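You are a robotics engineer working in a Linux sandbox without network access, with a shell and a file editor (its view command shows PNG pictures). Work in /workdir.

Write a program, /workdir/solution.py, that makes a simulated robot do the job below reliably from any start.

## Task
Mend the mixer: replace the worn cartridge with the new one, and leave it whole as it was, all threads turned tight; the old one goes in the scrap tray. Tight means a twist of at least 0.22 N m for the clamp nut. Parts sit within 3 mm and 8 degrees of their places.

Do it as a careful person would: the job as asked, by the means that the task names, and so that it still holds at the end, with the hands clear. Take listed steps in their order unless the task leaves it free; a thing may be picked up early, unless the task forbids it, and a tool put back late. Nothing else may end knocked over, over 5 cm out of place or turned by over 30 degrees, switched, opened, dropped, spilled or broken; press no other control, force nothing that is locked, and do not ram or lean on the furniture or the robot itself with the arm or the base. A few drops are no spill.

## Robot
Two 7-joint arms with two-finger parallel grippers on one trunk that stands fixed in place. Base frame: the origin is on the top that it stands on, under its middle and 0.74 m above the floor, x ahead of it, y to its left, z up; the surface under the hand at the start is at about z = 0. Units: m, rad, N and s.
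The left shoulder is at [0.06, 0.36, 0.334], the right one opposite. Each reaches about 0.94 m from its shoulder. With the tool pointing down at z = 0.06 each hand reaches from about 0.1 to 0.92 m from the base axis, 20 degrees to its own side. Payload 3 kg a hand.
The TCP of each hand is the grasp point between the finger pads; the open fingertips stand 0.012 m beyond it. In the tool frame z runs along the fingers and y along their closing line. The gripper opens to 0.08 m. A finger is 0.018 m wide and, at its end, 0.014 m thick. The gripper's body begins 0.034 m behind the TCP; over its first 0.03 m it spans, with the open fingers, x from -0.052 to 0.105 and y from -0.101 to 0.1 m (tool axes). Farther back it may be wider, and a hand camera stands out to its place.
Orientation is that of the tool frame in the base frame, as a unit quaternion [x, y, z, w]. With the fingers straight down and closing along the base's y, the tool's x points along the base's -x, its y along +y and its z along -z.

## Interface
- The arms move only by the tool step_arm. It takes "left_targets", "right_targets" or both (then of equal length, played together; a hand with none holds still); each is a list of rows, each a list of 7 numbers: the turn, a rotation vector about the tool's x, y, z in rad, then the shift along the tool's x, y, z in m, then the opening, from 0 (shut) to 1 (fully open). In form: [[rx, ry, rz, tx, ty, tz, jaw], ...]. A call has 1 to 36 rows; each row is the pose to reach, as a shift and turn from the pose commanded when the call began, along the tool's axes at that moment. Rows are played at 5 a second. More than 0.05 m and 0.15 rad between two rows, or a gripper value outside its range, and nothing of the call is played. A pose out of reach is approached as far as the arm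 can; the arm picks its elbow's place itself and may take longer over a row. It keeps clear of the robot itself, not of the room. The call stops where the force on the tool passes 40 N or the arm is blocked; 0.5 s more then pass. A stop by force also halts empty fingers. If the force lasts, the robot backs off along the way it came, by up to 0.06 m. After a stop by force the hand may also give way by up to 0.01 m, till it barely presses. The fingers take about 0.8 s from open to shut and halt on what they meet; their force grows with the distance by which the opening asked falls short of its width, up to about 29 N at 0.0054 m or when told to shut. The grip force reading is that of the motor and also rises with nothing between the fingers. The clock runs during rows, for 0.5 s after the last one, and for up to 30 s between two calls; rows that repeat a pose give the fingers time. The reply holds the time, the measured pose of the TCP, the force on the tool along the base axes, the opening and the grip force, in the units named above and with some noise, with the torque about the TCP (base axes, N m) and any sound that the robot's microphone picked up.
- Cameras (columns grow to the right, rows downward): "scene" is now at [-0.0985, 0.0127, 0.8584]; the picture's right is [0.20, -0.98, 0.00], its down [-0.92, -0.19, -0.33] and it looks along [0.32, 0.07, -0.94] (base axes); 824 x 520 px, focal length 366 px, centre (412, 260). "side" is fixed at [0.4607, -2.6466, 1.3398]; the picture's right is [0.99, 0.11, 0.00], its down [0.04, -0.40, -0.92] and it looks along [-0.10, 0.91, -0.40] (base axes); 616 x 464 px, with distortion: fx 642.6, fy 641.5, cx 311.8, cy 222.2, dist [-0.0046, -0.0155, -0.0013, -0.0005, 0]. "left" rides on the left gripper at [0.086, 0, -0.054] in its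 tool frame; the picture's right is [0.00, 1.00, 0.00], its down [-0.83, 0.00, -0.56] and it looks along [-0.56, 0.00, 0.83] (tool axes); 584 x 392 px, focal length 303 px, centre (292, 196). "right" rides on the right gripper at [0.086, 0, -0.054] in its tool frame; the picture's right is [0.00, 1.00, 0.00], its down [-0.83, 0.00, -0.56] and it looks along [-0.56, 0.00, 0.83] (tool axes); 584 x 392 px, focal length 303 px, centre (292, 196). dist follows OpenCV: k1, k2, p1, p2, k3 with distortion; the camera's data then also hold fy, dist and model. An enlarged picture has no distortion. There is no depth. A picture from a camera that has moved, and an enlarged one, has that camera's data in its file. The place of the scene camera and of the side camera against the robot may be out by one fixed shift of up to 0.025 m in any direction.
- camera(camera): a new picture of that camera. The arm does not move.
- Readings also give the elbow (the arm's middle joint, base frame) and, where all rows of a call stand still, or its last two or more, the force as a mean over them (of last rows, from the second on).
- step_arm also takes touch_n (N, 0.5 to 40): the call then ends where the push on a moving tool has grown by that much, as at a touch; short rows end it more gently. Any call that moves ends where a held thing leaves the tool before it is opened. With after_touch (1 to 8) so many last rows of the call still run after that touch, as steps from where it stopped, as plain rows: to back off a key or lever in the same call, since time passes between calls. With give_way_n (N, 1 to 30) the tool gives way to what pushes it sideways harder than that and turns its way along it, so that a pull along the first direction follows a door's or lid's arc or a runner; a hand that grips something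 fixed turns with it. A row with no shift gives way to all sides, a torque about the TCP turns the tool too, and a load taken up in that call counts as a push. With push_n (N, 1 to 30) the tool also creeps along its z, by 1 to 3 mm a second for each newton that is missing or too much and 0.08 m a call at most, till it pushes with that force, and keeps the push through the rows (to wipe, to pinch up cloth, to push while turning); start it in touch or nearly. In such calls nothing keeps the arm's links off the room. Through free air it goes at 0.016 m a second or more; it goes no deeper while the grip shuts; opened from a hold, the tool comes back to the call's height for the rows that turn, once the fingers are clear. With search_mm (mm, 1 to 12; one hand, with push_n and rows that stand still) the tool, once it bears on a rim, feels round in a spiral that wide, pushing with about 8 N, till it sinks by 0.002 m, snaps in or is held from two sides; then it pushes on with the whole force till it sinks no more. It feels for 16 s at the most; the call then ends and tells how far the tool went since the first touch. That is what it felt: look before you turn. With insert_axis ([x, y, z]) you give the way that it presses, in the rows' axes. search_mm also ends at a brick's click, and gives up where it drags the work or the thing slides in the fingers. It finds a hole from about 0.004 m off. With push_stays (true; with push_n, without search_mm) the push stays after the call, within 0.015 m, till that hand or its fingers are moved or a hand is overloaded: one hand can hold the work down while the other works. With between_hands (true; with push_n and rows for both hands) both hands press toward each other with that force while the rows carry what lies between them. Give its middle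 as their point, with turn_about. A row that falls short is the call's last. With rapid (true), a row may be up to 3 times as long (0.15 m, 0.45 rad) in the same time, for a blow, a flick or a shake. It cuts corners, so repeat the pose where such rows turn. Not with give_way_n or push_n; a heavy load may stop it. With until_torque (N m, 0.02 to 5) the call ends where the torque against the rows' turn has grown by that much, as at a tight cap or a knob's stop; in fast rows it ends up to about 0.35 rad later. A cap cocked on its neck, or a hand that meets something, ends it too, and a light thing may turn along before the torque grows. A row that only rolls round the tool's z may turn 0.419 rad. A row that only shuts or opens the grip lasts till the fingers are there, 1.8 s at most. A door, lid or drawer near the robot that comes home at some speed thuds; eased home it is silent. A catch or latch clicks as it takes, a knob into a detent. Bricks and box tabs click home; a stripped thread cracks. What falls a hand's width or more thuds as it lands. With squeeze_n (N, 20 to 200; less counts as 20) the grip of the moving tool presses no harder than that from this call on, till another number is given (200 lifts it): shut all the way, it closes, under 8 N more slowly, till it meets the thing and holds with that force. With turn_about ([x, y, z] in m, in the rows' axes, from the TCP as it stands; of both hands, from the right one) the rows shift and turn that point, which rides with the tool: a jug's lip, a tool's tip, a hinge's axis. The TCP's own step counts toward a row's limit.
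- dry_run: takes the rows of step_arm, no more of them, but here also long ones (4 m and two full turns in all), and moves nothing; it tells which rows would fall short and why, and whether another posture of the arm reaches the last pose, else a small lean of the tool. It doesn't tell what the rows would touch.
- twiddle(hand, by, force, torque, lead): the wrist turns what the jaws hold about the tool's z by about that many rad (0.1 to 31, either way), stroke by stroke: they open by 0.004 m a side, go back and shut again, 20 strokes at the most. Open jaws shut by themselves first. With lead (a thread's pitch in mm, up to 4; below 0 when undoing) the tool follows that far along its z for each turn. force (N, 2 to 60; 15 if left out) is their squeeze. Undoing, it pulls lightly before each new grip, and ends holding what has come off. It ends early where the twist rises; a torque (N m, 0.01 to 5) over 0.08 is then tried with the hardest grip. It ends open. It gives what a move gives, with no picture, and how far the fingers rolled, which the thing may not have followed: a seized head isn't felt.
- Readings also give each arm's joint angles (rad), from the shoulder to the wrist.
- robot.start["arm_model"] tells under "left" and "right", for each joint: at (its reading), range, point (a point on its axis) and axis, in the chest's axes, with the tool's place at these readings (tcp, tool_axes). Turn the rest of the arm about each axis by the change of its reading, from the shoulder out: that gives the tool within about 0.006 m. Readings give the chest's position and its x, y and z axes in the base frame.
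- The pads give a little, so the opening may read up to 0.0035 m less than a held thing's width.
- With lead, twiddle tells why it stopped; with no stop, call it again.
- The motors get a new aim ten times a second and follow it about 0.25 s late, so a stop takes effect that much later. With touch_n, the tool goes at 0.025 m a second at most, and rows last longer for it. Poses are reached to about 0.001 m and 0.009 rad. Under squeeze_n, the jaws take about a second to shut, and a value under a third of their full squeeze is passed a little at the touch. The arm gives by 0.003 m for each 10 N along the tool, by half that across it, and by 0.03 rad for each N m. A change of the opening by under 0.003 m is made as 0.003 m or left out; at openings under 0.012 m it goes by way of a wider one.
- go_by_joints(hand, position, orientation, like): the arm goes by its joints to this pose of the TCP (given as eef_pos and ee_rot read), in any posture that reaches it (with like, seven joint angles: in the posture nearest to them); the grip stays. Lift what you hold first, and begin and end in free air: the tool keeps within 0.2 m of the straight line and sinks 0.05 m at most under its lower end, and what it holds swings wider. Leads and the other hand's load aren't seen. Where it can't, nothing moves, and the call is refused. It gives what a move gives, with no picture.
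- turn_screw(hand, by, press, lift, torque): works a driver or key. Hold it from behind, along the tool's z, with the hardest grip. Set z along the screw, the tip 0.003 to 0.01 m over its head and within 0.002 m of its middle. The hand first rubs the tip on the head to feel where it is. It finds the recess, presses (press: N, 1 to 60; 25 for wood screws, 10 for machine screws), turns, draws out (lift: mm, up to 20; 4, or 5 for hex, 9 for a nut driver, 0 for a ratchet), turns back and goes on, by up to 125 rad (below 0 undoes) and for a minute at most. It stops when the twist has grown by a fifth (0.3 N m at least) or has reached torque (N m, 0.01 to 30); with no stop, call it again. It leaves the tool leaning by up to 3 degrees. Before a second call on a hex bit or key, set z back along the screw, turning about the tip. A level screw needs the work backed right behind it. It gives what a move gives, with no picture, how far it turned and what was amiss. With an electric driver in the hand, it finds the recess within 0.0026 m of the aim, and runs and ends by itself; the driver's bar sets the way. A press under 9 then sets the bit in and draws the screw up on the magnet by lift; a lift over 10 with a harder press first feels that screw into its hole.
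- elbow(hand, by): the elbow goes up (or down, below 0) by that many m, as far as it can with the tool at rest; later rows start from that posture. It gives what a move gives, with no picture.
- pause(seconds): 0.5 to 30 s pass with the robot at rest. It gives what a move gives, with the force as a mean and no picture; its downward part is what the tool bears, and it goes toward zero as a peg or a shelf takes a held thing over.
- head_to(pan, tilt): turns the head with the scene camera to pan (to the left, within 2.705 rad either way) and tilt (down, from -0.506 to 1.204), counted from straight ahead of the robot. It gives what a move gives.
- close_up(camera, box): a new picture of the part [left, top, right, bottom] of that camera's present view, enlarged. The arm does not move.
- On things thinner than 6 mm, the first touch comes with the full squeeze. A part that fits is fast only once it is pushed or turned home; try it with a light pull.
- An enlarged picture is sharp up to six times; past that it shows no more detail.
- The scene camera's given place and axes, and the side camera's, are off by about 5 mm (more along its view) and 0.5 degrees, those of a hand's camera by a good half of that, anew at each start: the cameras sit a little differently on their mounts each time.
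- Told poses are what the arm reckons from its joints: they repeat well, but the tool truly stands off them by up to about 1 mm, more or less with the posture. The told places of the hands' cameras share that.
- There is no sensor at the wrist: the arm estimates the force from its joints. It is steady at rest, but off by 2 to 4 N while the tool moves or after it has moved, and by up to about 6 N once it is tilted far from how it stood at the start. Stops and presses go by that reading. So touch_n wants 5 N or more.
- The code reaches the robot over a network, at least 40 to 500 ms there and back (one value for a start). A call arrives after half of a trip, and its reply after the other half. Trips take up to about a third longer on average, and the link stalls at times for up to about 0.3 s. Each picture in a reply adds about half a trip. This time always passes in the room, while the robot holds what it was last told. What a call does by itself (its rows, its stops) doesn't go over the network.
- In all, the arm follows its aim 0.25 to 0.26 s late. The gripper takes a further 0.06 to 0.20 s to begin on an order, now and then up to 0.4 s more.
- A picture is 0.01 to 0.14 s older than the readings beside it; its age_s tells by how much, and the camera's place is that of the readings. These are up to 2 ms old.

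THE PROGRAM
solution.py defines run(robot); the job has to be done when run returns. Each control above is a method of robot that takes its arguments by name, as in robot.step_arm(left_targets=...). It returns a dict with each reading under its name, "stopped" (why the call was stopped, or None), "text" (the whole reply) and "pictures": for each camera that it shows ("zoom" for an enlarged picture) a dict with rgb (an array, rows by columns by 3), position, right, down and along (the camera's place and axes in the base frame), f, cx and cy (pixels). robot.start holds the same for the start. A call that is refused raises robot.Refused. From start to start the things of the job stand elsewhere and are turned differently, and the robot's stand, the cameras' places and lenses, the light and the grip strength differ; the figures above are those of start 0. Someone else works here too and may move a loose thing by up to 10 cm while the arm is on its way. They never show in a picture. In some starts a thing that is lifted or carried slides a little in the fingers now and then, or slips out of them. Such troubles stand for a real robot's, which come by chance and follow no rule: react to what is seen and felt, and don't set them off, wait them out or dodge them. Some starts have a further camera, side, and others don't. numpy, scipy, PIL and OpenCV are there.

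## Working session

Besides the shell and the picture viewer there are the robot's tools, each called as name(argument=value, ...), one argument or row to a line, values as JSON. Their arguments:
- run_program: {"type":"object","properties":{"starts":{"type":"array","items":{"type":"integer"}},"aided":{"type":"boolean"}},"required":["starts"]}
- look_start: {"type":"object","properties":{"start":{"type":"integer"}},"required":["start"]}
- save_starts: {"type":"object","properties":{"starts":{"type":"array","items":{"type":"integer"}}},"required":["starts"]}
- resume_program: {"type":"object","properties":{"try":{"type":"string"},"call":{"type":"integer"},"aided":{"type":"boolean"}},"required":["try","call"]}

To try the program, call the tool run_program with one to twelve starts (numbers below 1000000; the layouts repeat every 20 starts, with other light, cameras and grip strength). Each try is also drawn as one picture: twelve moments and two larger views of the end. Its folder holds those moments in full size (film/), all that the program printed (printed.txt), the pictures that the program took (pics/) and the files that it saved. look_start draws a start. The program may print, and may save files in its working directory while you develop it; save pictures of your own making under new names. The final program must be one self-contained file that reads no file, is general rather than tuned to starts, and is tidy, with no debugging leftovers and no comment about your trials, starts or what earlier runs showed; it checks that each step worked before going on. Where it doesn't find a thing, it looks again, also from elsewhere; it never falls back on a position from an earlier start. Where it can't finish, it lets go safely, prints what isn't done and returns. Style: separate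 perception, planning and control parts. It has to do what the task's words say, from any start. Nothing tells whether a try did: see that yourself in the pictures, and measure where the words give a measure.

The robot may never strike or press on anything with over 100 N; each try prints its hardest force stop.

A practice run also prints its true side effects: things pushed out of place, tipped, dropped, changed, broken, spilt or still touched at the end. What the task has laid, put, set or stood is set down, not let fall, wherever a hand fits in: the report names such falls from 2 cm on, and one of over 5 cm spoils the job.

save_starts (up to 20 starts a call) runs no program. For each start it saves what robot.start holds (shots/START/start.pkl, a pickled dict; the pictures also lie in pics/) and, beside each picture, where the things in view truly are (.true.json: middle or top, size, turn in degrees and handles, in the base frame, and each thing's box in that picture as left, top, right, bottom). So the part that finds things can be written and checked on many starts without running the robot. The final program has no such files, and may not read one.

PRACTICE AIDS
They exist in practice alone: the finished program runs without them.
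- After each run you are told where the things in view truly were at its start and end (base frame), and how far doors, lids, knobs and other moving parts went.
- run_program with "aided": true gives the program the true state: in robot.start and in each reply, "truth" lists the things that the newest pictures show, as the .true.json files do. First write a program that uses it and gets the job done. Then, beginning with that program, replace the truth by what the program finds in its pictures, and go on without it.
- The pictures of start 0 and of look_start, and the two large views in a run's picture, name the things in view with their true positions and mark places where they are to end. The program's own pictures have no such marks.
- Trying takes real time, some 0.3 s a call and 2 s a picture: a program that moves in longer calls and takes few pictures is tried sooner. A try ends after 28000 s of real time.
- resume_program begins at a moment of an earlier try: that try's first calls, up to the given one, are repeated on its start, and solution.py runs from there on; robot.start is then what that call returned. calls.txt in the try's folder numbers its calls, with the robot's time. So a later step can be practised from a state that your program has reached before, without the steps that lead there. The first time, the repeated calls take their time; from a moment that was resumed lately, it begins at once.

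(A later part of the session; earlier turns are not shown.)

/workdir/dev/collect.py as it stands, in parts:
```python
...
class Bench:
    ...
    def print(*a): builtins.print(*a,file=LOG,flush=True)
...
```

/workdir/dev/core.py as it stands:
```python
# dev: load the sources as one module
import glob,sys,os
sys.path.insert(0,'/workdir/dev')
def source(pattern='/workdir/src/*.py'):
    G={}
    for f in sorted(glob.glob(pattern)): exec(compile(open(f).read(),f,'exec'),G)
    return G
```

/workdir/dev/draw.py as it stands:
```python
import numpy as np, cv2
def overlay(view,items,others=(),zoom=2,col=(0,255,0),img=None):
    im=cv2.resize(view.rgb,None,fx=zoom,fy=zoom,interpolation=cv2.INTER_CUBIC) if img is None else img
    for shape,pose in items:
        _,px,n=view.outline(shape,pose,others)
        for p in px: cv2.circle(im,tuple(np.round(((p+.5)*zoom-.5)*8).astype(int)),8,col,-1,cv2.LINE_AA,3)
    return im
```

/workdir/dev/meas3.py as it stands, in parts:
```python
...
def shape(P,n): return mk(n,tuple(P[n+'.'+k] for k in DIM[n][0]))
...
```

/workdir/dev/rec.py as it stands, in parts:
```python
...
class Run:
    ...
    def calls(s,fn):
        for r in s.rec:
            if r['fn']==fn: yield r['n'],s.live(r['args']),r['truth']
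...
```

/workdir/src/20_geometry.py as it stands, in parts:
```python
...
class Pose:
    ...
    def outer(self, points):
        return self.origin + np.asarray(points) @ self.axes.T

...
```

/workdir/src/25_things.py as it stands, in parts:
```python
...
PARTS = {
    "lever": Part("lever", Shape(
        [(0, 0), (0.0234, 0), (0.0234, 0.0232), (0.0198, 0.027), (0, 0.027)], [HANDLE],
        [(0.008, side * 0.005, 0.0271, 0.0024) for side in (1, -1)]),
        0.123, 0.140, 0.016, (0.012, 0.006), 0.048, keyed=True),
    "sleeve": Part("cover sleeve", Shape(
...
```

run_program(
  starts=[41,47,52,59,64,75],
  aided=true,
)

```text
start 41: the program ran to its end; ended at 1244 s after 566 calls; force stops 0; side effects: none; picture: runs/032_start41/film.png
truly, at the start (base frame, m): new cartridge middle [0.174, -0.03, 0.036], turned -22.0 degrees; cover sleeve middle [0.182, 0.1, 0.104], turned -90.0 degrees; mixer lever middle [0.152, 0.1, 0.139], turned -90.0 degrees; scrap tray top [0.101, -0.131, 0.004], turned -89.0 degrees; mixer leaflet middle [0.406, 0.104, 0.133], turned -101.0 degrees
truly, at the end (base frame, m): 
trying again: (dropped for practice)
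trying again: (dropped for practice)
trying again: a part slipped out of the right hand
trying again: (dropped for practice)
trying again: a part slipped out of the right hand
trying again: the right hand met something on its way in
trying again: the right hand met something on its way in
trying again: the right hand met something on its way in
trying again: the right hand met something on its way in
trying again: the right hand met something on its way in
trying again: the right hand met something on its way in
trying again: the right hand met something on its way in
trying again: the right hand met something on its way in
trying again: the right hand met something on its way in
trying again: the right hand met something on its way in
trying again: the right hand met something on its way in
Stopped: the right hand met something on its way in. Not done: fit the new cartridge; fit the pressure ring; fit the clamp nut; fit the cover sleeve; fit the lever; see that the worn cartridge is in the tray, and clear the hands
cpu 137 calls 566

start 47: the program ran to its end; ended at 4596 s after 2159 calls; force stops 0; side effects: none; picture: runs/032_start47/film.png
truly, at the start (base frame, m): new cartridge middle [0.217, 0.182, 0.036], turned -145.0 degrees; cover sleeve middle [0.182, 0.0, 0.104], turned -90.0 degrees; mixer lever middle [0.152, 0.0, 0.139], turned -90.0 degrees; scrap tray top [0.159, -0.24, 0.004], turned -98.0 degrees; mixer leaflet middle [0.505, 0.009, 0.133], turned -84.0 degrees
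truly, at the end (base frame, m): new cartridge middle [0.18, 0.0, 0.104], turned -90.0 degrees; pressure ring middle [0.247, -0.01, 0.012], turned -105.0 degrees; clamp nut middle [0.14, 0.139, 0.011], turned -136.0 degrees; cover sleeve middle [0.32, 0.08, 0.016], turned -85.0 degrees; mixer lever middle [0.319, -0.04, 0.016], turned -78.0 degrees; worn cartridge middle [0.157, -0.222, 0.04], turned -144.0 degrees; scrap tray top [0.159, -0.24, 0.004], turned -98.0 degrees
trying again: (dropped for practice)
trying again: (dropped for practice)
trying again: no hand gets there
trying again: no hand gets there
trying again: (dropped for practice)
trying again: (dropped for practice)
trying again: the pressure ring is nowhere to be seen
trying again: the pressure ring is nowhere to be seen
trying again: the pressure ring is nowhere to be seen
trying again: the pressure ring is nowhere to be seen
trying again: the pressure ring is nowhere to be seen
trying again: the pressure ring is nowhere to be seen
trying again: the pressure ring is nowhere to be seen
trying again: the pressure ring is nowhere to be seen
trying again: the pressure ring is nowhere to be seen
trying again: the pressure ring is nowhere to be seen
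Stopped: the pressure ring is nowhere to be seen. Not done: fit the pressure ring; fit the clamp nut; fit the cover sleeve; fit the lever; see that the worn cartridge is in the tray, and clear the hands
cpu 945 calls 2159

start 52: the program ran to its end; ended at 942 s after 448 calls; force stops 0; side effects: none; picture: runs/032_start52/film.png
truly, at the start (base frame, m): new cartridge middle [0.152, 0.129, 0.036], turned 9.0 degrees; cover sleeve middle [0.282, 0.1, 0.104], turned -90.0 degrees; mixer lever middle [0.252, 0.1, 0.139], turned -90.0 degrees; scrap tray top [0.192, -0.117, 0.004], turned -115.0 degrees; mixer leaflet middle [0.527, 0.047, 0.133], turned -100.0 degrees
truly, at the end (base frame, m): new cartridge middle [0.28, 0.1, 0.104], turned -91.0 degrees; cover sleeve middle [0.282, 0.1, 0.104], turned -98.0 degrees; mixer lever middle [0.252, 0.1, 0.139], turned -90.0 degrees; worn cartridge middle [0.19, -0.119, 0.02], turned 75.0 degrees; scrap tray top [0.192, -0.117, 0.004], turned -115.0 degrees
trying again: (dropped for practice)
trying again: (dropped for practice)
trying again: (dropped for practice)
trying again: (dropped for practice)
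The mixer is whole again, and the worn cartridge is in the scrap tray.
cpu 63 calls 448

start 59: the program ran to its end; ended at 2251 s after 1037 calls; force stops 1, the hardest at 40 N; side effects: mx old was dropped, not set down; picture: runs/032_start59/film.png
truly, at the start (base frame, m): new cartridge middle [0.156, -0.129, 0.036], turned -11.0 degrees; cover sleeve middle [0.282, 0.0, 0.104], turned -90.0 degrees; mixer lever middle [0.252, 0.0, 0.139], turned -90.0 degrees; scrap tray top [0.336, -0.219, 0.004], turned -77.0 degrees; mixer leaflet middle [0.559, 0.023, 0.133], turned -77.0 degrees; scrap tray middle [0.336, -0.219, 0.014], turned -77.0 degrees
truly, at the end (base frame, m): cover sleeve middle [0.283, 0.001, 0.104], turned 143.0 degrees; mixer lever middle [0.252, 0.0, 0.139], turned -91.0 degrees; worn cartridge middle [0.332, -0.229, 0.022], turned 120.0 degrees; scrap tray top [0.332, -0.227, 0.004], turned -77.0 degrees
trying again: (dropped for practice)
trying again: (dropped for practice)
trying again: (dropped for practice)
trying again: (dropped for practice)
trying again: no hand gets at the worn cartridge
trying again: no hand gets at the worn cartridge
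trying again: no hand gets at the worn cartridge
trying again: the right hand was stopped: stopped in row 8 (right hand): the force on the tool passed its limit at 40 N (the readings are from after the stop); the commanded pose is now the measured one
trying again: (dropped for practice)
trying again: (dropped for practice)
trying again: the cover sleeve does not snap home
trying again: the cover sleeve does not snap home
trying again: the cover sleeve does not snap home
trying again: the cover sleeve does not snap home
trying again: the cover sleeve does not snap home
trying again: the cover sleeve does not snap home
trying again: the cover sleeve does not snap home
The mixer is whole again, and the worn cartridge is in the scrap tray.
cpu 166 calls 1037

start 64: the program ran to its end; ended at 1440 s after 794 calls; force stops 0; side effects: mx old was dropped, not set down; mx nut was dropped, not set down; mx new was dropped, not set down; picture: runs/032_start64/film.png
truly, at the start (base frame, m): new cartridge middle [0.364, 0.132, 0.036], turned -63.0 degrees; cover sleeve middle [0.282, 0.1, 0.104], turned -90.0 degrees; mixer lever middle [0.252, 0.1, 0.139], turned -90.0 degrees; scrap tray top [0.25, -0.165, 0.004], turned -56.0 degrees; mixer leaflet middle [0.639, -0.005, 0.133], turned -86.0 degrees
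truly, at the end (base frame, m): new cartridge middle [0.42, 0.141, 0.036], turned -179.0 degrees; pressure ring middle [0.3, 0.219, 0.005], turned -114.0 degrees; clamp nut middle [0.117, 0.247, 0.011], turned 28.0 degrees; cover sleeve middle [0.38, -0.04, 0.016], turned -105.0 degrees; mixer lever middle [0.481, 0.041, 0.013], turned -92.0 degrees; worn cartridge middle [0.251, -0.163, 0.021], turned -60.0 degrees; scrap tray top [0.251, -0.166, 0.004], turned -57.0 degrees
trying again: (dropped for practice)
trying again: (dropped for practice)
trying again: (dropped for practice)
trying again: (dropped for practice)
trying again: (dropped for practice)
trying again: (dropped for practice)
trying again: the new cartridge does not go on
trying again: the new cartridge does not go on
trying again: the new cartridge does not go on
trying again: the new cartridge does not go on
trying again: the new cartridge does not go on
trying again: the new cartridge does not go on
trying again: the new cartridge does not go on
trying again: the new cartridge does not go on
trying again: the new cartridge does not go on
Stopped: the new cartridge does not go on. Not done: fit the new cartridge; fit the pressure ring; fit the clamp nut; fit the cover sleeve; fit the lever; see that the worn cartridge is in the tray, and clear the hands
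cpu 98 calls 794

start 75: the program ran to its end; ended at 1244 s after 547 calls; force stops 0; side effects: mx nut on the floor; picture: runs/032_start75/film.png
truly, at the start (base frame, m): new cartridge middle [0.312, 0.018, 0.036], turned -175.0 degrees; cover sleeve middle [0.232, 0.15, 0.104], turned -90.0 degrees; mixer lever middle [0.202, 0.15, 0.139], turned -90.0 degrees; scrap tray top [0.128, -0.104, 0.004], turned -72.0 degrees; mixer leaflet middle [0.579, 0.202, 0.133], turned -94.0 degrees
truly, at the end (base frame, m): 
trying again: (dropped for practice)
trying again: (dropped for practice)
trying again: the clamp nut is nowhere to be seen
trying again: the clamp nut is nowhere to be seen
trying again: the clamp nut is nowhere to be seen
trying again: the clamp nut is nowhere to be seen
trying again: the clamp nut is nowhere to be seen
trying again: the clamp nut is nowhere to be seen
trying again: the clamp nut is nowhere to be seen
trying again: the clamp nut is nowhere to be seen
trying again: the clamp nut is nowhere to be seen
trying again: the clamp nut is nowhere to be seen
Stopped: the clamp nut is nowhere to be seen. Not done: take off the clamp nut; take off the pressure ring; put the worn cartridge in the scrap tray; fit the new cartridge; fit the pressure ring; fit the clamp nut; fit the cover sleeve; fit the lever; see that the worn cartridge is in the tray, and clear the hands
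cpu 395 calls 547
```

```bash
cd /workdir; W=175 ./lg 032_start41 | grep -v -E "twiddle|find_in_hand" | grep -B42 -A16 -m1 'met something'
```

```text
 309 686.0 = find_again old m0.49(0.49,0.94,1.00) at[145.2 -36.3 17.5] tilt 90 ERR~[-0.2 1.4 -2.3] (true tilt 90)
 317 700.2 = check_hold old [46.1 0.5 1.6] lean 98.6 o 0.0229 at[156.9 -39.3 100.2] tilt 90 ERR~[-0.4 1.4 -2.6] (true tilt 90)
 317 700.2 > put_in_tray
 319 703.4 = go left [ 93.2 -135. 34.3] twist,pitch,roll [-79. -12. 0.] q 1.01 0.26 0.42
 320 703.4 = find_tray m0.39(0.39,0.84,0.83) [ 98.9 -130.3 -0.1] true None
 321 703.4 = check_hold old [46.1 0.1 1.9] lean 98.6 o 0.0229 at[ 151.9 -119.3 100.5] tilt 87 ERR~[-1.3 0.8 -3.1] (true tilt 86)
 326 717.0 > inspect old [ 102.5 -133.2 21.4]
 328 720.3 = go left [ 102.5 -133.2 130.2] twist,pitch,roll [-27. -0. 0.] q 1.23 0.20 0.24
 329 720.3 = examine old 1 m0.56 at[ 136.4 -123.5 20.9] tilt 90 ERR~[-0.4 0.6 -2.7] (true tilt 90)
 335 741.6 = go right [144.7 -31.8 194.3] twist,pitch,roll [-82. -0. 0.] q 1.63 -0.42 -0.36
 336 741.6 = examine old 2 m0.52 at[ 137.6 -124.2 22.2] tilt 90 ERR~[ 0.9 -0.3 -1.4] (true tilt 90)
 336 741.6 = inspect m0.52 at[ 137.1 -123.5 22.1] tilt 90 ERR~[ 0.3 0.3 -1.5] (true tilt 90)
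 336 741.6 > fit new
 336 741.6 > pick_up new
 338 748.5 = go right [178.6 -42.8 240. ] twist,pitch,roll [-21. -0. 0.] q 1.37 -0.53 -0.17
 339 748.5 = find_anywhere new m0.62 [195. -56. 21.] t90 | m0.09 [179. 93. 95.] t42 TRUE [0.228, -0.073, 0.017] 90
 339 748.5 > inspect new [225.6 -72.9 19. ]
 341 753.8 = go right [225.6 -72.9 130.2] twist,pitch,roll [-30. -0. 0.] q 1.28 -0.20 -0.28
 342 753.8 = examine new 1 m0.49 at[195.6 -57.3 20.7] tilt 90 ERR~[-1.4 -0.9 1.8] (true tilt 90)
 344 759.3 = go right [226.6 -73.9 113.8] twist,pitch,roll [60. -0. 0.] q 1.08 -0.13 -0.04
 345 759.3 = examine new 2 m0.60 at[195.9 -55.2 16.9] tilt 90 ERR~[-1. 1.1 -1.5] (true tilt 90)
 345 759.3 = inspect m0.60 at[195.9 -55.3 16.9] tilt 90 ERR~[-1. 1. -1.4] (true tilt 90)
 345 759.3 !! go no hand gets there
 345 759.3 > make_room new
 345 759.3 > draw_out new
 347 765.3 = go right [207.9 -66.1 48.8] twist,pitch,roll [18. 23. 0.] q 1.18 0.06 -0.13
 350 771.8 . step_arm {'touch_n': 7.0} TOUCH [209.2 -63.6 48.9] [0.4, 1.2, 2.0] q 1.22 0.23 -0.13
 352 779.0 > inspect new [ 227. -136. 15.6]
 354 782.9 = go right [246.1 -89.8 160.2] twist,pitch,roll [78. -0. 0.] q 0.91 -0.32 0.07
 355 782.9 = examine new 1 m0.03 at[ 229.3 -142. 20.6] tilt 90 ERR~[ -1.8 -31. 1.1] (true tilt 90)
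 355 782.9 = inspect m0.03 at[ 229.3 -142. 20.6] tilt 90 ERR~[ -1.8 -31. 1.1] (true tilt 90)
 357 787.9 = go right [246.1 -89.8 270. ] twist,pitch,roll [78. -0. 0.] q 0.92 -0.63 0.05
 358 787.9 = find_anywhere new m0.56 [214. -61. 20.] t90 | m0.00 [182. 99. 68.] t0 TRUE [0.248, -0.08, 0.018] 90
 358 787.9 > inspect new [245.4 -77.3 19. ]
 360 793.2 = go right [245.4 -77.3 130.2] twist,pitch,roll [34. -0. -0.] q 1.08 -0.18 -0.10
 361 793.2 = examine new 1 m0.47 at[214.5 -63.3 20.1] tilt 90 ERR~[-2.2 0.5 0.6] (true tilt 90)
 363 798.8 = go right [245.8 -79.5 113.6] twist,pitch,roll [-56. -0. 0.] q 1.33 -0.12 -0.38
 364 798.8 = examine new 2 m0.62 at[215.8 -62.1 17.2] tilt 90 ERR~[-1.1 1.4 -2.3] (true tilt 90)
 364 798.8 = inspect m0.62 at[215.7 -62.1 17.2] tilt 90 ERR~[-1.2 1.4 -2.3] (true tilt 90)
 367 808.0 = go right [255.8 -83.3 25.3] twist,pitch,roll [83. -4. -0.] q 0.81 -0.08 0.16
 368 808.0 = find_again new m0.57(0.57,0.98,1.00) at[215.8 -62. 16.8] tilt 90 ERR~[-1.1 1.5 -2.6] (true tilt 90)
 369 812.0 . step_arm {'touch_n': 14.0} TOUCH [255.6 -81.8 44.4] [-0.9, 0.3, 0.9] q 0.93 0.2 -0.08
 369 812.0 !! pick_up the right hand met something on its way in
 369 812.0 > recover
 371 815.8 > fit new
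 371 815.8 > pick_up new
 371 815.8 > inspect new [246.8 -78.6 15.7]
 373 818.9 = go right [246.8 -78.6 130.2] twist,pitch,roll [34. -0. -0.] q 1.05 -0.18 -0.07
 374 818.9 = examine new 1 m0.60 at[215.5 -61.7 17. ] tilt 90 ERR~[-1.4 0.5 -2.4] (true tilt 90)
 376 826.9 > unwind
 378 832.2 . go_by_joints [258.9 -59.9 330.1] [-0.9, -0.6, -1.0] q 0.98 -0.59 0.0
 380 837.6 = go right [246.6 -78.5 110.6] twist,pitch,roll [-79. -0. 0.] q 1.31 -0.10 -0.35
 381 837.6 = examine new 2 m0.66 at[216.3 -62. 17.1] tilt 90 ERR~[-0.6 0.4 -2.3] (true tilt 90)
 381 837.6 = inspect m0.66 at[215.9 -61.8 17.1] tilt 90 ERR~[-1. 0.6 -2.3] (true tilt 90)
 384 849.5 = go right [256.1 -83. 25.4] twist,pitch,roll [82. -4. -0.] q 0.66 -0.07 0.32
 385 849.5 = find_again new m0.58(0.58,0.97,1.00) at[215.9 -61.9 16.6] tilt 90 ERR~[-0.9 0.5 -2.7] (true tilt 90)
 386 853.7 . step_arm {'touch_n': 14.0} TOUCH [255.2 -81.8 44.2] [-1.2, 0.5, 0.6] q 0.79 0.2 0.03
 386 853.7 !! pick_up the right hand met something on its way in
 386 853.7 > recover
```

View /workdir/runs/032_start41/film.png

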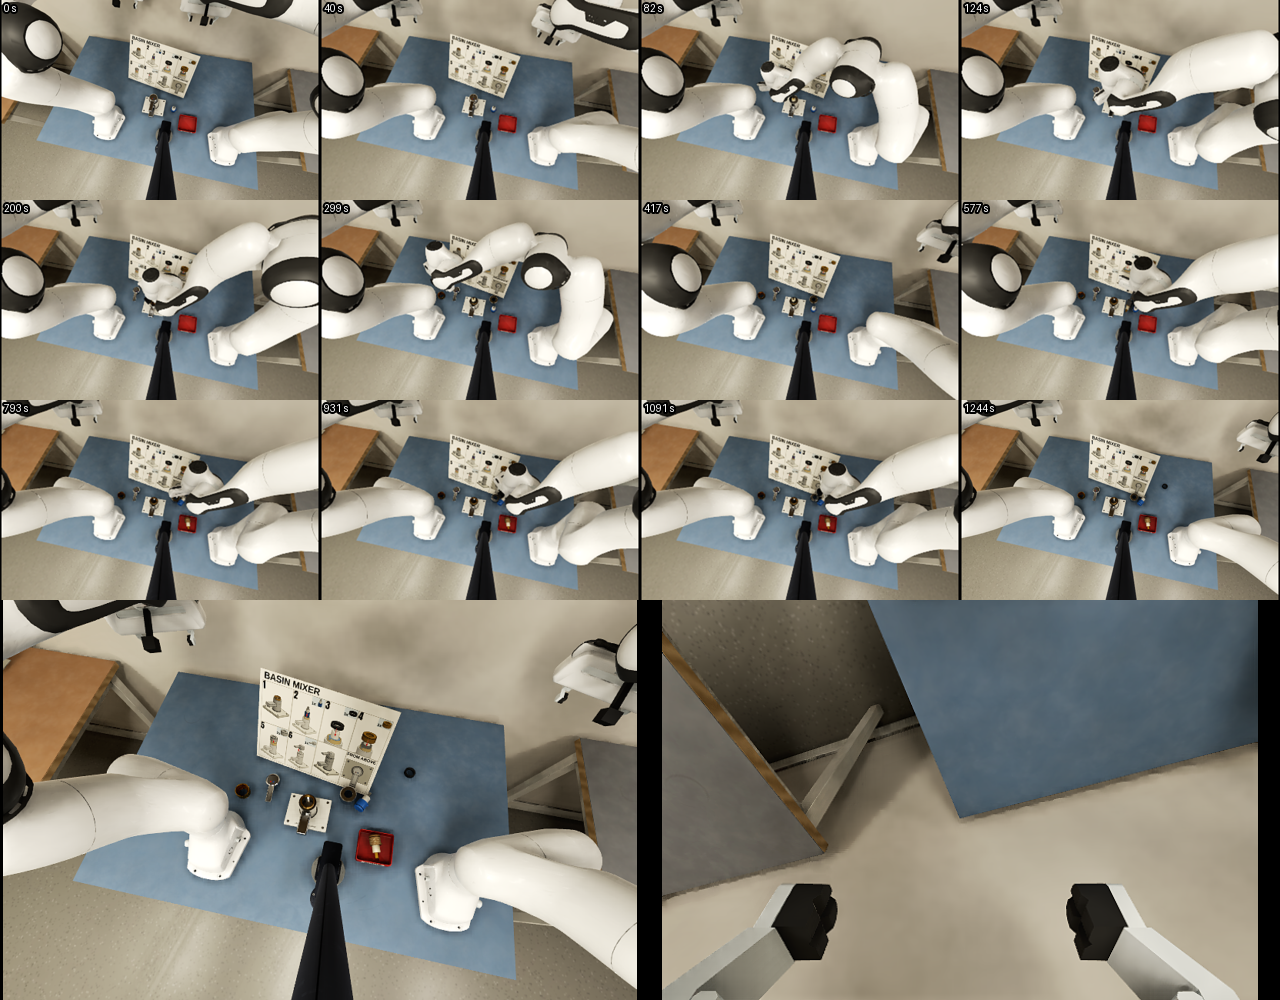

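```bash
cd /workdir/dev; cat > /tmp/a.py <<'E'
from rec import *
R=Run('032_start41')
for n,a,t in list(R.calls('plan_grasps'))[-1:]:
    W=a[0]
    for k,p in W.loose.items(): print(n,k,p.outer(PARTS[k].shape.middle)*1000,t.get(k,{}).get('centre'),t.get(k,{}).get('at'))
    print(W.leaflet.origin*1000,np.degrees(W.leaflet.heading))
E
PYTHONPATH=. python3 /tmp/a.py; cd ..; W=175 ./lg 032_start47 | grep -v -E "twiddle|find_in_hand|dry_run" | grep -B62 -m1 'nowhere' | grep -v "= go"
```

```text
 407 819.2 !! go no hand gets there
 410 828.8 = find_anywhere ring m0.35 [158. 310. 19.] t90 | m0.28 [149. 253. 18.] t90 | m0.24 [249. -10. 10.] t0 TRUE [0.247, -0.01, 0.012] 159
 410 828.8 > inspect ring [153.4 309.2 18.5]
 413 837.1 = examine ring 1 m0.10 at[146.5 330.8 21.2] tilt 126 ERR~[-96.5 340.6 6.3] (true tilt 159)
 413 837.1 = inspect m0.10 at[146.5 330.8 21.2] tilt 126 ERR~[-96.5 340.6 6.3] (true tilt 159)
 413 837.1 > inspect ring [147.6 257.8 18.5]
 416 840.7 = examine ring 1 m0.03 at[123. 281.6 21.1] tilt 125 ERR~[-121. 288.8 6.2] (true tilt 159 stale)
 416 840.7 = inspect m0.03 at[123. 281.6 21.1] tilt 125 ERR~[-121. 288.8 6.2] (true tilt 159 stale)
 419 844.6 = find_anywhere ring m0.29 [436. 432. 19.] t90 | m0.27 [386. 663. 18.] t90 | m0.27 [437. 400. 18.] t90 TRUE [0.247, -0.01, 0.012] 159
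 419 844.6 > inspect ring [435.3 427.4 18.5]
 424 859.4 > unwind
 426 863.9 . go_by_joints [433.8 426.2 329.4] [-0.4, 1.1, 0.7] q -0.17 -0.52 -0.0
 429 867.0 = examine ring 1 m0.00 at[429. 435.5 20.9] tilt 125 ERR~[178.9 442.8 6.1] (true tilt 159 stale)
 429 867.0 = inspect m0.00 at[429. 435.5 20.9] tilt 125 ERR~[178.9 442.8 6.1] (true tilt 159 stale)
 429 867.0 > inspect ring [381.5 663.7 18.4]
 432 871.8 = examine ring 1 m0.28 at[367.3 685.4 18.5] tilt 90 ERR~[116.6 698.8 6.5] (true tilt 159 stale)
 435 877.6 = examine ring 2 m0.06 at[341. 671.8 18.5] tilt 90 ERR~[ 92.8 677. 6.5] (true tilt 159 stale)
 435 877.6 = inspect m0.06 at[341. 671.9 18.5] tilt 90 ERR~[ 92.8 677.1 6.5] (true tilt 159 stale)
 435 877.6 > inspect ring [435.8 395.6 18.5]
 438 883.1 = examine ring 1 m0.00 at[447.9 390.5 20.6] tilt 106 ERR~[202.4 395.9 7.2] (true tilt 159 stale)
 438 883.1 = inspect m0.00 at[447.9 390.5 20.6] tilt 106 ERR~[202.4 395.9 7.2] (true tilt 159 stale)
 444 898.3 = find_anywhere ring m0.27 [366. 310. 18.] t90 | m0.26 [248. 662. 18.] t90 | m0.23 [230. 4. 18.] t90 TRUE [0.247, -0.01, 0.012] 159
 444 898.3 > inspect ring [362.3 306.4 18.5]
   (+2 dry)
 450 906.8 = examine ring 1 m0.00 at[352.4 323.1 17.7] tilt 73 ERR~[110.1 333.7 7.2] (true tilt 159)
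 450 906.8 = inspect m0.00 at[352.4 323.1 17.7] tilt 73 ERR~[110.1 333.7 7.2] (true tilt 159)
 450 906.8 > inspect ring [243. 664. 18.5]
   (+7 dry)
 460 913.2 . step_arm right hand out of reach, approached as far as the arm can: row 7 (row 7: the arm would meet the other arm; short by 0.029 m and 0.0 rad) [362.4 306.9 276
 460 913.2 !! go the right arm fell short
   (+19 dry)
 480 913.2 > unwind
 481 916.6 . step_arm right hand out of reach, approached as far as the arm can: row 1 (row 1: the arm would meet the other arm; short by 0.018 m and 0.0 rad) [362.4 306.9 275
 481 916.6 !! unwind the right arm fell short
   (+9 dry)
 491 916.6 > unwind
 492 919.0 . step_arm right hand out of reach, approached as far as the arm can: row 1 (row 1: the arm would meet the other arm; short by 0.018 m and 0.0 rad) [362.4 306.9 275
 492 919.0 !! unwind the right arm fell short
 495 923.5 = find_anywhere ring m0.31 [271. -12. 18.] t90 | m0.29 [-54. -7. 18.] t90 | m0.25 [329. 98. 19.] t90 TRUE [0.247, -0.01, 0.012] 159
 495 923.5 > inspect ring [266. -13.9 18.5]
 499 935.3 = examine ring 1 m0.42 at[245.8 -9.5 6.4] tilt 21 ERR~[ 0.6 0.5 -0.9] (true tilt 159)
 503 942.9 = examine ring 2 m0.33 at[245.9 -9.7 6.6] tilt 22 ERR~[ 0.7 0.3 -0.7] (true tilt 159)
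 510 959.6 = examine ring 3 m0.16 at[247.2 -9.8 10.9] tilt 33 ERR~[2. 2.2 3.1] (true tilt 159)
 510 959.6 = inspect m0.16 at[247.4 -9.8 10.9] tilt 33 ERR~[2.2 2.2 3.1] (true tilt 159)
 510 959.6 > inspect ring [327.5 92.9 18.5]
 517 978.4 = examine ring 1 m0.18 at[318.4 82.3 18.5] tilt 90 ERR~[75.7 95. 6.5] (true tilt 159)
 517 978.4 = inspect m0.18 at[318.4 82.3 18.5] tilt 90 ERR~[75.7 95. 6.5] (true tilt 159)
 517 978.4 !! pick_up the pressure ring is nowhere to be seenTraceback (most recent call last):
  File "/tmp/a.py", line 1, in <module>
    from rec import *
  File "/workdir/dev/rec.py", line 6, in <module>
    G=source(); globals().update({k:v for k,v in G.items() if not k.startswith('__')})
  File "/workdir/dev/core.py", line 6, in source
    for f in sorted(glob.glob(pattern)): exec(compile(open(f).read(),f,'exec'),G)
                                         ~~~~^^^^^^^^^^^^^^^^^^^^^^^^^^^^^^^^^^^^
  File "/workdir/src/10_head.py", line 16, in <module>
    import cv2
ModuleNotFoundError: No module named 'cv2'
```

```bash
cd /workdir; cat dev/t_show.py; cat dev/t_multi.py
```

```text
from rec import *
from draw import overlay; from mont import mont
r=Run(sys.argv[1]); N=[int(x) for x in sys.argv[2:]]; ims=[]; L=[]
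for n,a,truth in r.calls('find_anywhere'):
    if n in N:
        v,w,name,scr=a; w.bench=np.ones((len(MAP_X),len(MAP_Y)),bool); f=find_anywhere(v,w,name,scr)
        ims.append(overlay(v,[(PARTS[name].shape,s.pose) for s in f[:3]]+[(LEAFLET,w.leaflet)],scr)); L.append('any %d'%n)
for n,a,truth in r.calls('examine'):
    if n in N:
        m,p=examine(*a[:4]); ims.append(overlay(a[0][-1],[(PARTS[a[2]].shape,p[-1])],a[1].sights(a[2]))); L.append('ex %d m%.2f'%(n,m))
mont(ims,'/tmp/o.png',2,900,L)
from rec import *
from draw import overlay; from mont import mont
ims=[];L=[]
for arg in sys.argv[1:]:
    run,N=arg.split(':'); r=Run(run)
    for x in r.rec:
        if x['fn']=='examine' and x['n']==int(N):
            a=r.live(x['args']); m,p=examine(*a[:4]); sh=PARTS[a[2]].shape; scr=a[1].sights(a[2]); print(arg,x['truth'].get(a[2]))
            for v,q in zip(a[0],p):
                s=rate(v,sh,q,scr); ims.append(overlay(v,[(sh,q)],scr)); L.append(arg+' m%.2f e%.2f c%.2f s%.2f'%(s.merit,s.edges,s.colour,s.shown))
mont(ims,'/tmp/o.png',3,600,L)
```

```bash
cd /workdir/dev; cp /tmp/a.py t_tmp.py; python3 t_tmp.py; python3 t_multi.py 032_start47:510 032_start47:413 032_start47:432 | cut -c1-200
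```

```text
551 lever [230.3 238.5  14.9] [0.23, 0.239, 0.016] 551
551 sleeve [239.  -19.2  16.4] [0.258, -0.021, 0.016] 551
551 nut [204.6 332.7  10.8] [0.204, 0.334, 0.011] 119
551 ring [ 389.9 -221.     5.2] [0.392, -0.221, 0.005] 360
551 old [ 103.3 -133.7   20.5] [0.103, -0.134, 0.022] 551
551 new [247.3 -77.7  15.6] [0.248, -0.078, 0.018] 551
[314.8 120.3   4.3] -9.495675461824645
032_start47:510 {'name': 'pressure ring', 'centre': [0.247, -0.01, 0.012], 'size': [0.037, 0.037, 0.01], 'yaw': -105.0, 'tilt': 159, 'foot_top_z': [-0.001, 0.024], 'at': 510}
032_start47:413 {'name': 'pressure ring', 'centre': [0.247, -0.01, 0.012], 'size': [0.037, 0.037, 0.01], 'yaw': -105.0, 'tilt': 159, 'foot_top_z': [-0.001, 0.024], 'at': 412}
032_start47:432 {'name': 'pressure ring', 'centre': [0.247, -0.01, 0.012], 'size': [0.037, 0.037, 0.01], 'yaw': -105.0, 'tilt': 159, 'foot_top_z': [-0.001, 0.024], 'at': 412}
```

View /tmp/o.png

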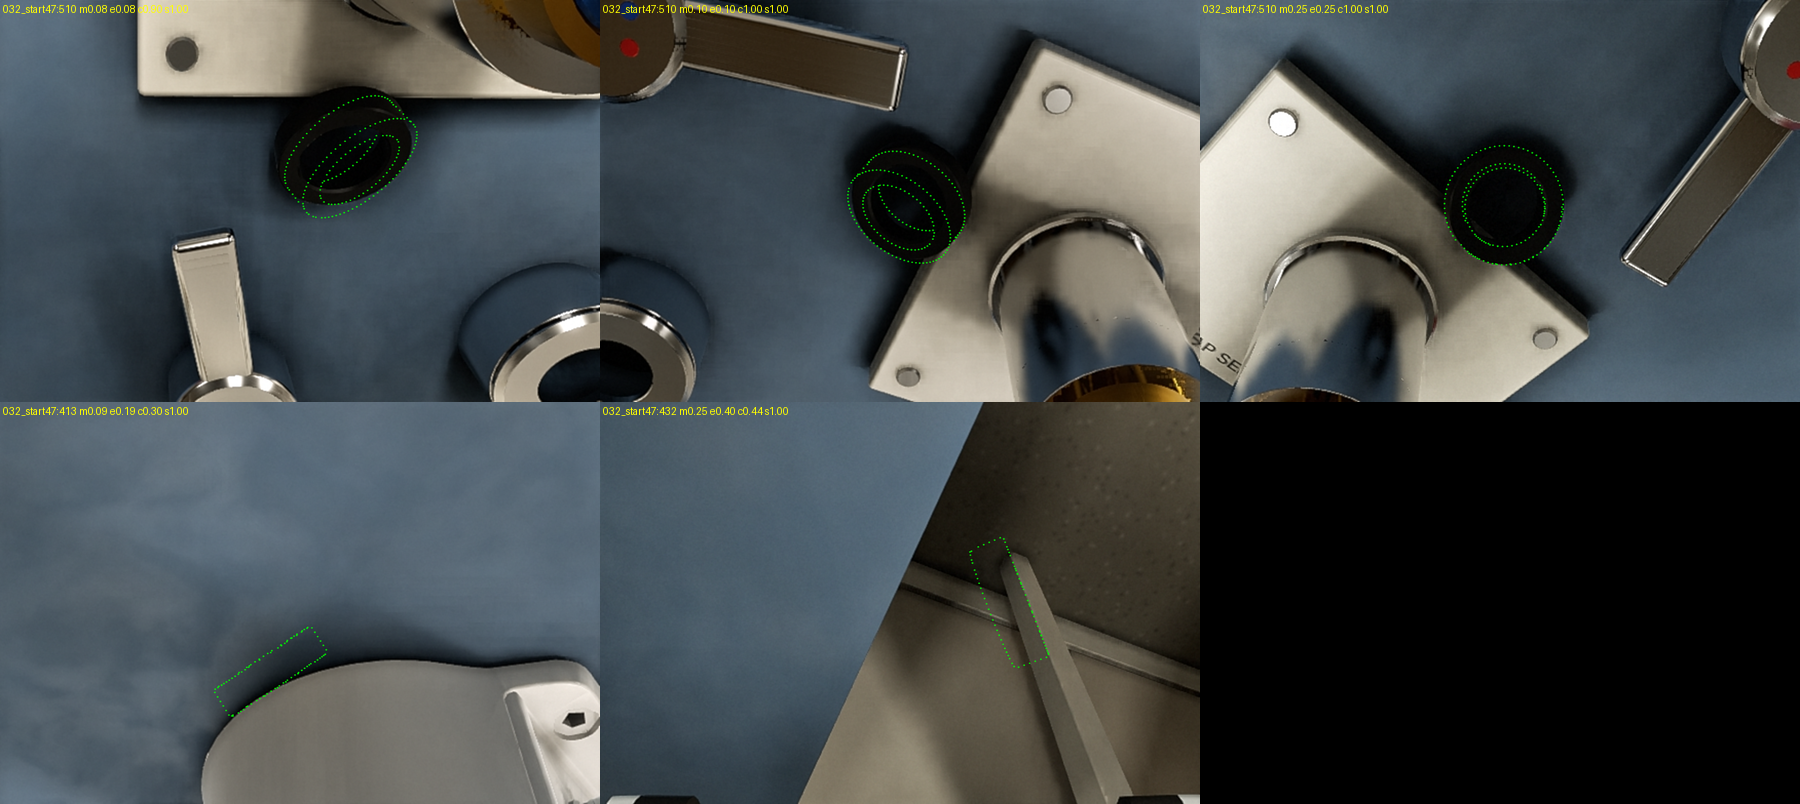

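```bash
cd /workdir; cat src/30_view.py
```

```text
# =============================================================================
# Perception: pictures, and fitting a shape's edges to them
# =============================================================================

def sample(image, pixels):
    """The image's values at these pixels; zero outside it."""
    flat = np.asarray(pixels, np.float32).reshape(-1, 2)
    padded = np.pad(flat, ((0, -len(flat) % 512 or 512), (0, 0))).reshape(-1, 512, 2)
    values = cv2.remap(image, padded, None, cv2.INTER_LINEAR, borderMode=cv2.BORDER_CONSTANT)
    return values.reshape(-1, *image.shape[2:])[:len(flat)].reshape(*pixels.shape[:-1],
                                                                    *image.shape[2:])


def ramp(values, none, full):
    return np.clip((values - none) / (full - none), 0, 1)


class View:
    """A picture and its pinhole camera. mount: how the camera truly sits against its told pose."""

    def __init__(self, picture, mount=None):
        self.rgb = np.ascontiguousarray(picture["rgb"], np.uint8)
        axes = Rotation.from_matrix(np.transpose([picture[k] for k in ("right", "down", "along")]))
        self.told = Pose(np.array(picture["position"], float), axes.as_matrix())
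        self.camera = self.told if mount is None else self.told @ mount
        self.focal = picture["f"]
        self.centre = np.array([picture["cx"], picture["cy"]]) - 0.5
        self.size = np.array(self.rgb.shape[1::-1])
        self.smeared = {}

    def project(self, points):
        local = self.camera.inner(points)
        return self.centre + self.focal * local[..., :2] / np.maximum(local[..., 2:], 1e-3)

    def on_level(self, pixels, height):
        """The points at this height that the pixels show."""
        slopes = (np.asarray(pixels, float) - self.centre) / self.focal
        rays = np.concatenate([slopes, np.ones_like(slopes[..., :1])], -1) @ self.camera.axes.T
        drop = np.minimum(rays[..., 2:], -1e-3)
        return self.camera.origin + rays * (height - self.camera.origin[2]) / drop

    def frames(self, pixels, margin=2):
        return ((pixels >= margin) & (pixels < self.size - 1 - margin)).all(-1)

    def scale(self, point):
        """Pixels to the metre at this point."""
        return self.focal / max(self.camera.inner(point)[2], 0.01)

    @cached_property
    def edges(self):
        """For each pixel the strength of its edge, as a vector at twice the normal's angle."""
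        lab = cv2.cvtColor(self.rgb.astype(np.float32) / 255, cv2.COLOR_RGB2Lab)
        lab = cv2.GaussianBlur(lab, (0, 0), 0.9)
        across, down = (cv2.Scharr(lab, cv2.CV_32F, *d) / 32 for d in ((1, 0), (0, 1)))
        tensor = np.dstack([(across ** 2 - down ** 2).sum(2), 2 * (across * down).sum(2)])
        return tensor / (np.linalg.norm(tensor, axis=2, keepdims=True) ** 0.5 + 1e-6)

    @cached_property
    def faint(self):
        """The edge strength that counts half, going by the picture's grain."""
        return 0.5 + 2.5 * float(np.percentile(np.linalg.norm(self.edges, axis=2), 30))

    def soft_edges(self, blur):
        """The edges' directions, smeared over so many pixels, with lengths up to one."""
        blur = round(max(blur, 0.5), 1)
        if blur not in self.smeared:
            strength = np.linalg.norm(self.edges, axis=2, keepdims=True)
            soft = cv2.GaussianBlur(self.edges * strength / (strength ** 2 + 4 * self.faint ** 2),
                                    (0, 0), blur) * max(1.0, 0.7 * blur)
            self.smeared[blur] = soft / np.maximum(np.linalg.norm(soft, axis=2, keepdims=True), 1)
        return self.smeared[blur]

    @cached_property
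    def colours(self):
        """For each colour, how much each pixel has it. The blue bench top is the standard."""
        logs = np.log(cv2.GaussianBlur(self.rgb.astype(np.float32), (0, 0), 0.8) + 12)
        tones = logs @ np.float32([[1, -0.5, 1 / 3], [0, 1, 1 / 3], [-1, -0.5, 1 / 3]])
        bluish = (tones[..., 0] < -0.06) & (tones[..., 0] > -0.55) & (tones[..., 2] > 3.7)
        bench = np.median(tones[bluish], 0) if bluish.mean() > 0.02 else np.float32([-0.3, 0, 4.6])
        warmth, green, light = np.moveaxis(tones - bench, 2, 0)
        grey = ramp(warmth, 0.1, 0.22) * ramp(warmth, 1.15, 0.85)
        return {"bench": ramp(warmth, -0.45, -0.3) * ramp(warmth, 0.22, 0.1) * ramp(light, -1.4, -1),
                "blue": ramp(warmth, -0.25, -0.45),
                "brass": ramp(warmth, 0.6, 0.95) * ramp(green, -0.2, -0.05),
                "furred": ramp(warmth, 0.15, 0.4) * ramp(green, -0.2, -0.05) * ramp(light, 0.6, 0.2),
                "red": ramp(warmth, 0.6, 0.95) * ramp(green, -0.1, -0.25),
                "black": ramp(light, -0.5, -0.9) * ramp(warmth, -0.15, 0.05) * ramp(warmth, 1, 0.75),
                "pale": grey * ramp(light, -0.3, 0.1), "grey": grey, "chrome": grey}

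    def skin(self, shape, pose, others=()):
        """The shape's surface points that show in the picture, by colour. Chrome counts only
        where it mirrors what is overhead."""
        points, normals, colours = shape.skin
        placed, normals = pose.outer(points), normals @ pose.axes.T
        rays = placed - self.camera.origin
        rays /= np.linalg.norm(rays, axis=1, keepdims=True)
        facing = -(rays * normals).sum(1)
        mirrored = rays[:, 2] + 2 * facing * normals[:, 2]
        shown = np.flatnonzero((facing > 0.25) & ((colours != "chrome") | (mirrored > 0.2))
                               & self.frames(self.project(placed)))
        shown = shown[~self.hidden(placed[shown], [(shape, pose), *others])]
        return {colour: placed[shown[colours[shown] == colour]] for colour in set(colours[shown])}

    def outline(self, shape, pose, others=()):
        """The shape's edge points that show in the picture, in its own frame, with their pixels
        and normals there. others: (shape, pose) pairs that may be in the way. Points that crowd
        together in the picture count as one."""
        points, tangents = shape.outline(pose.inner(self.camera.origin))
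        placed, scale = pose.outer(points), self.scale(pose.origin)
        pixels = self.project(placed)
        runs = self.project(pose.outer(points + 1e-4 * tangents)) - pixels
        lengths = np.linalg.norm(runs, axis=1)
        shown = np.flatnonzero(self.frames(pixels) & (lengths > 2e-5 * scale)
                               & ~self.hidden(placed, others))
        cells = np.floor(pixels[shown] / (0.75 * shape.spacing * scale)) @ [1, 1e4]
        shown = shown[np.sort(np.unique(cells, return_index=True)[1])]
        return points[shown], pixels[shown], runs[shown] @ [[0, 1], [-1, 0]] / lengths[shown, None]

    def hidden(self, points, others):
        hidden = np.zeros(len(points), bool)
        for shape, pose in others:
            hidden |= shape.hides(pose.inner(points), pose.inner(self.camera.origin))
        return hidden

    def match(self, pixels, normals, span):
        """How far along each normal the likeliest edge lies, and how sure that is (0 to 1)."""
        offsets = np.arange(-np.ceil(span) - 1, np.ceil(span) + 1.1, 0.5)
        probes = pixels[:, None] + offsets[:, None] * normals[:, None]
        along = 0.7 * (normals @ [[0, -1], [1, 0]])[:, None]
        edges = sum(sample(self.edges, probes + k * along) for k in (-2, 0, 2)) / 3
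        strength = np.einsum("nsk,nk->ns", edges, doubled(normals))
        square = np.maximum(strength, 0) / (np.linalg.norm(edges, axis=2) + 1e-6)
        before, peak, after = strength[:, :-2], strength[:, 1:-1], strength[:, 2:]
        sure = np.maximum(peak, 0) ** 2
        sure = sure / (sure + self.faint ** 2) * square[:, 1:-1] ** 4
        sure *= (peak >= before) & (peak > after)
        best = (sure * np.exp(-(offsets[1:-1] / span) ** 2)).argmax(1)
        rows = np.arange(len(pixels))
        before, peak, after = before[rows, best], peak[rows, best], after[rows, best]
        between = 0.25 * (after - before) / np.maximum(2 * peak - before - after, 1e-6)
        return offsets[1:-1][best] + np.clip(between, -0.5, 0.5), sure[rows, best]


def doubled(normals):
    return np.stack([normals[:, 0] ** 2 - normals[:, 1] ** 2,
                     2 * normals[:, 0] * normals[:, 1]], 1)


def fit_edges(sightings, doubt, spans=(5, 3, 2, 1.5), others=(), start=None):
    """The numbers that lay shapes on their edges in the pictures.

    sightings: (view, shape, pose_of) triples, pose_of giving the shape's pose for the numbers.
    doubt: how far each number is expected to be from zero. spans: pixels searched in each round.
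    """
    doubt = np.asarray(doubt, float)
    numbers = np.zeros(len(doubt)) if start is None else np.array(start, float)
    for span in spans:
        slopes, misses, weights = [], [], []
        for view, shape, pose_of in sightings:
            points, pixels, normals = view.outline(shape, pose_of(numbers), others)
            if len(points):
                miss, sure = view.match(pixels, normals, span)
                moved = [view.project(pose_of(numbers + 1e-3 * step).outer(points)) - pixels
                         for step in np.diag(doubt)]
                slopes.append(1e3 * np.einsum("knd,nd->nk", moved, normals))
                misses.append(miss)
                weights.append(sure)
        if not slopes:
            break
        slopes, misses, weights = np.vstack(slopes), np.hstack(misses), np.hstack(weights)
        step = np.zeros(len(doubt))
        for _ in range(5):
            trust = 0.2 * weights / (1 + ((misses - slopes @ step) / (0.4 * span)) ** 2) ** 2
            step = np.linalg.solve((slopes.T * trust) @ slopes + np.eye(len(doubt)),
                                   slopes.T @ (trust * misses) - numbers / doubt)
        numbers = numbers + step * doubt
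    return numbers


def edge_support(view, shape, pose, others=()):
    """The share of the shape's edges in view that the picture bears out, and their count."""
    _, pixels, normals = view.outline(shape, pose, others)
    if not len(pixels):
        return 0.0, 0
    slack = max(1.0, 0.0003 * view.scale(pose.origin))
    miss, sure = view.match(pixels, normals, 1.5 * slack)
    return float(np.mean(sure * np.exp(-0.5 * (miss / slack) ** 2))), len(pixels)
```

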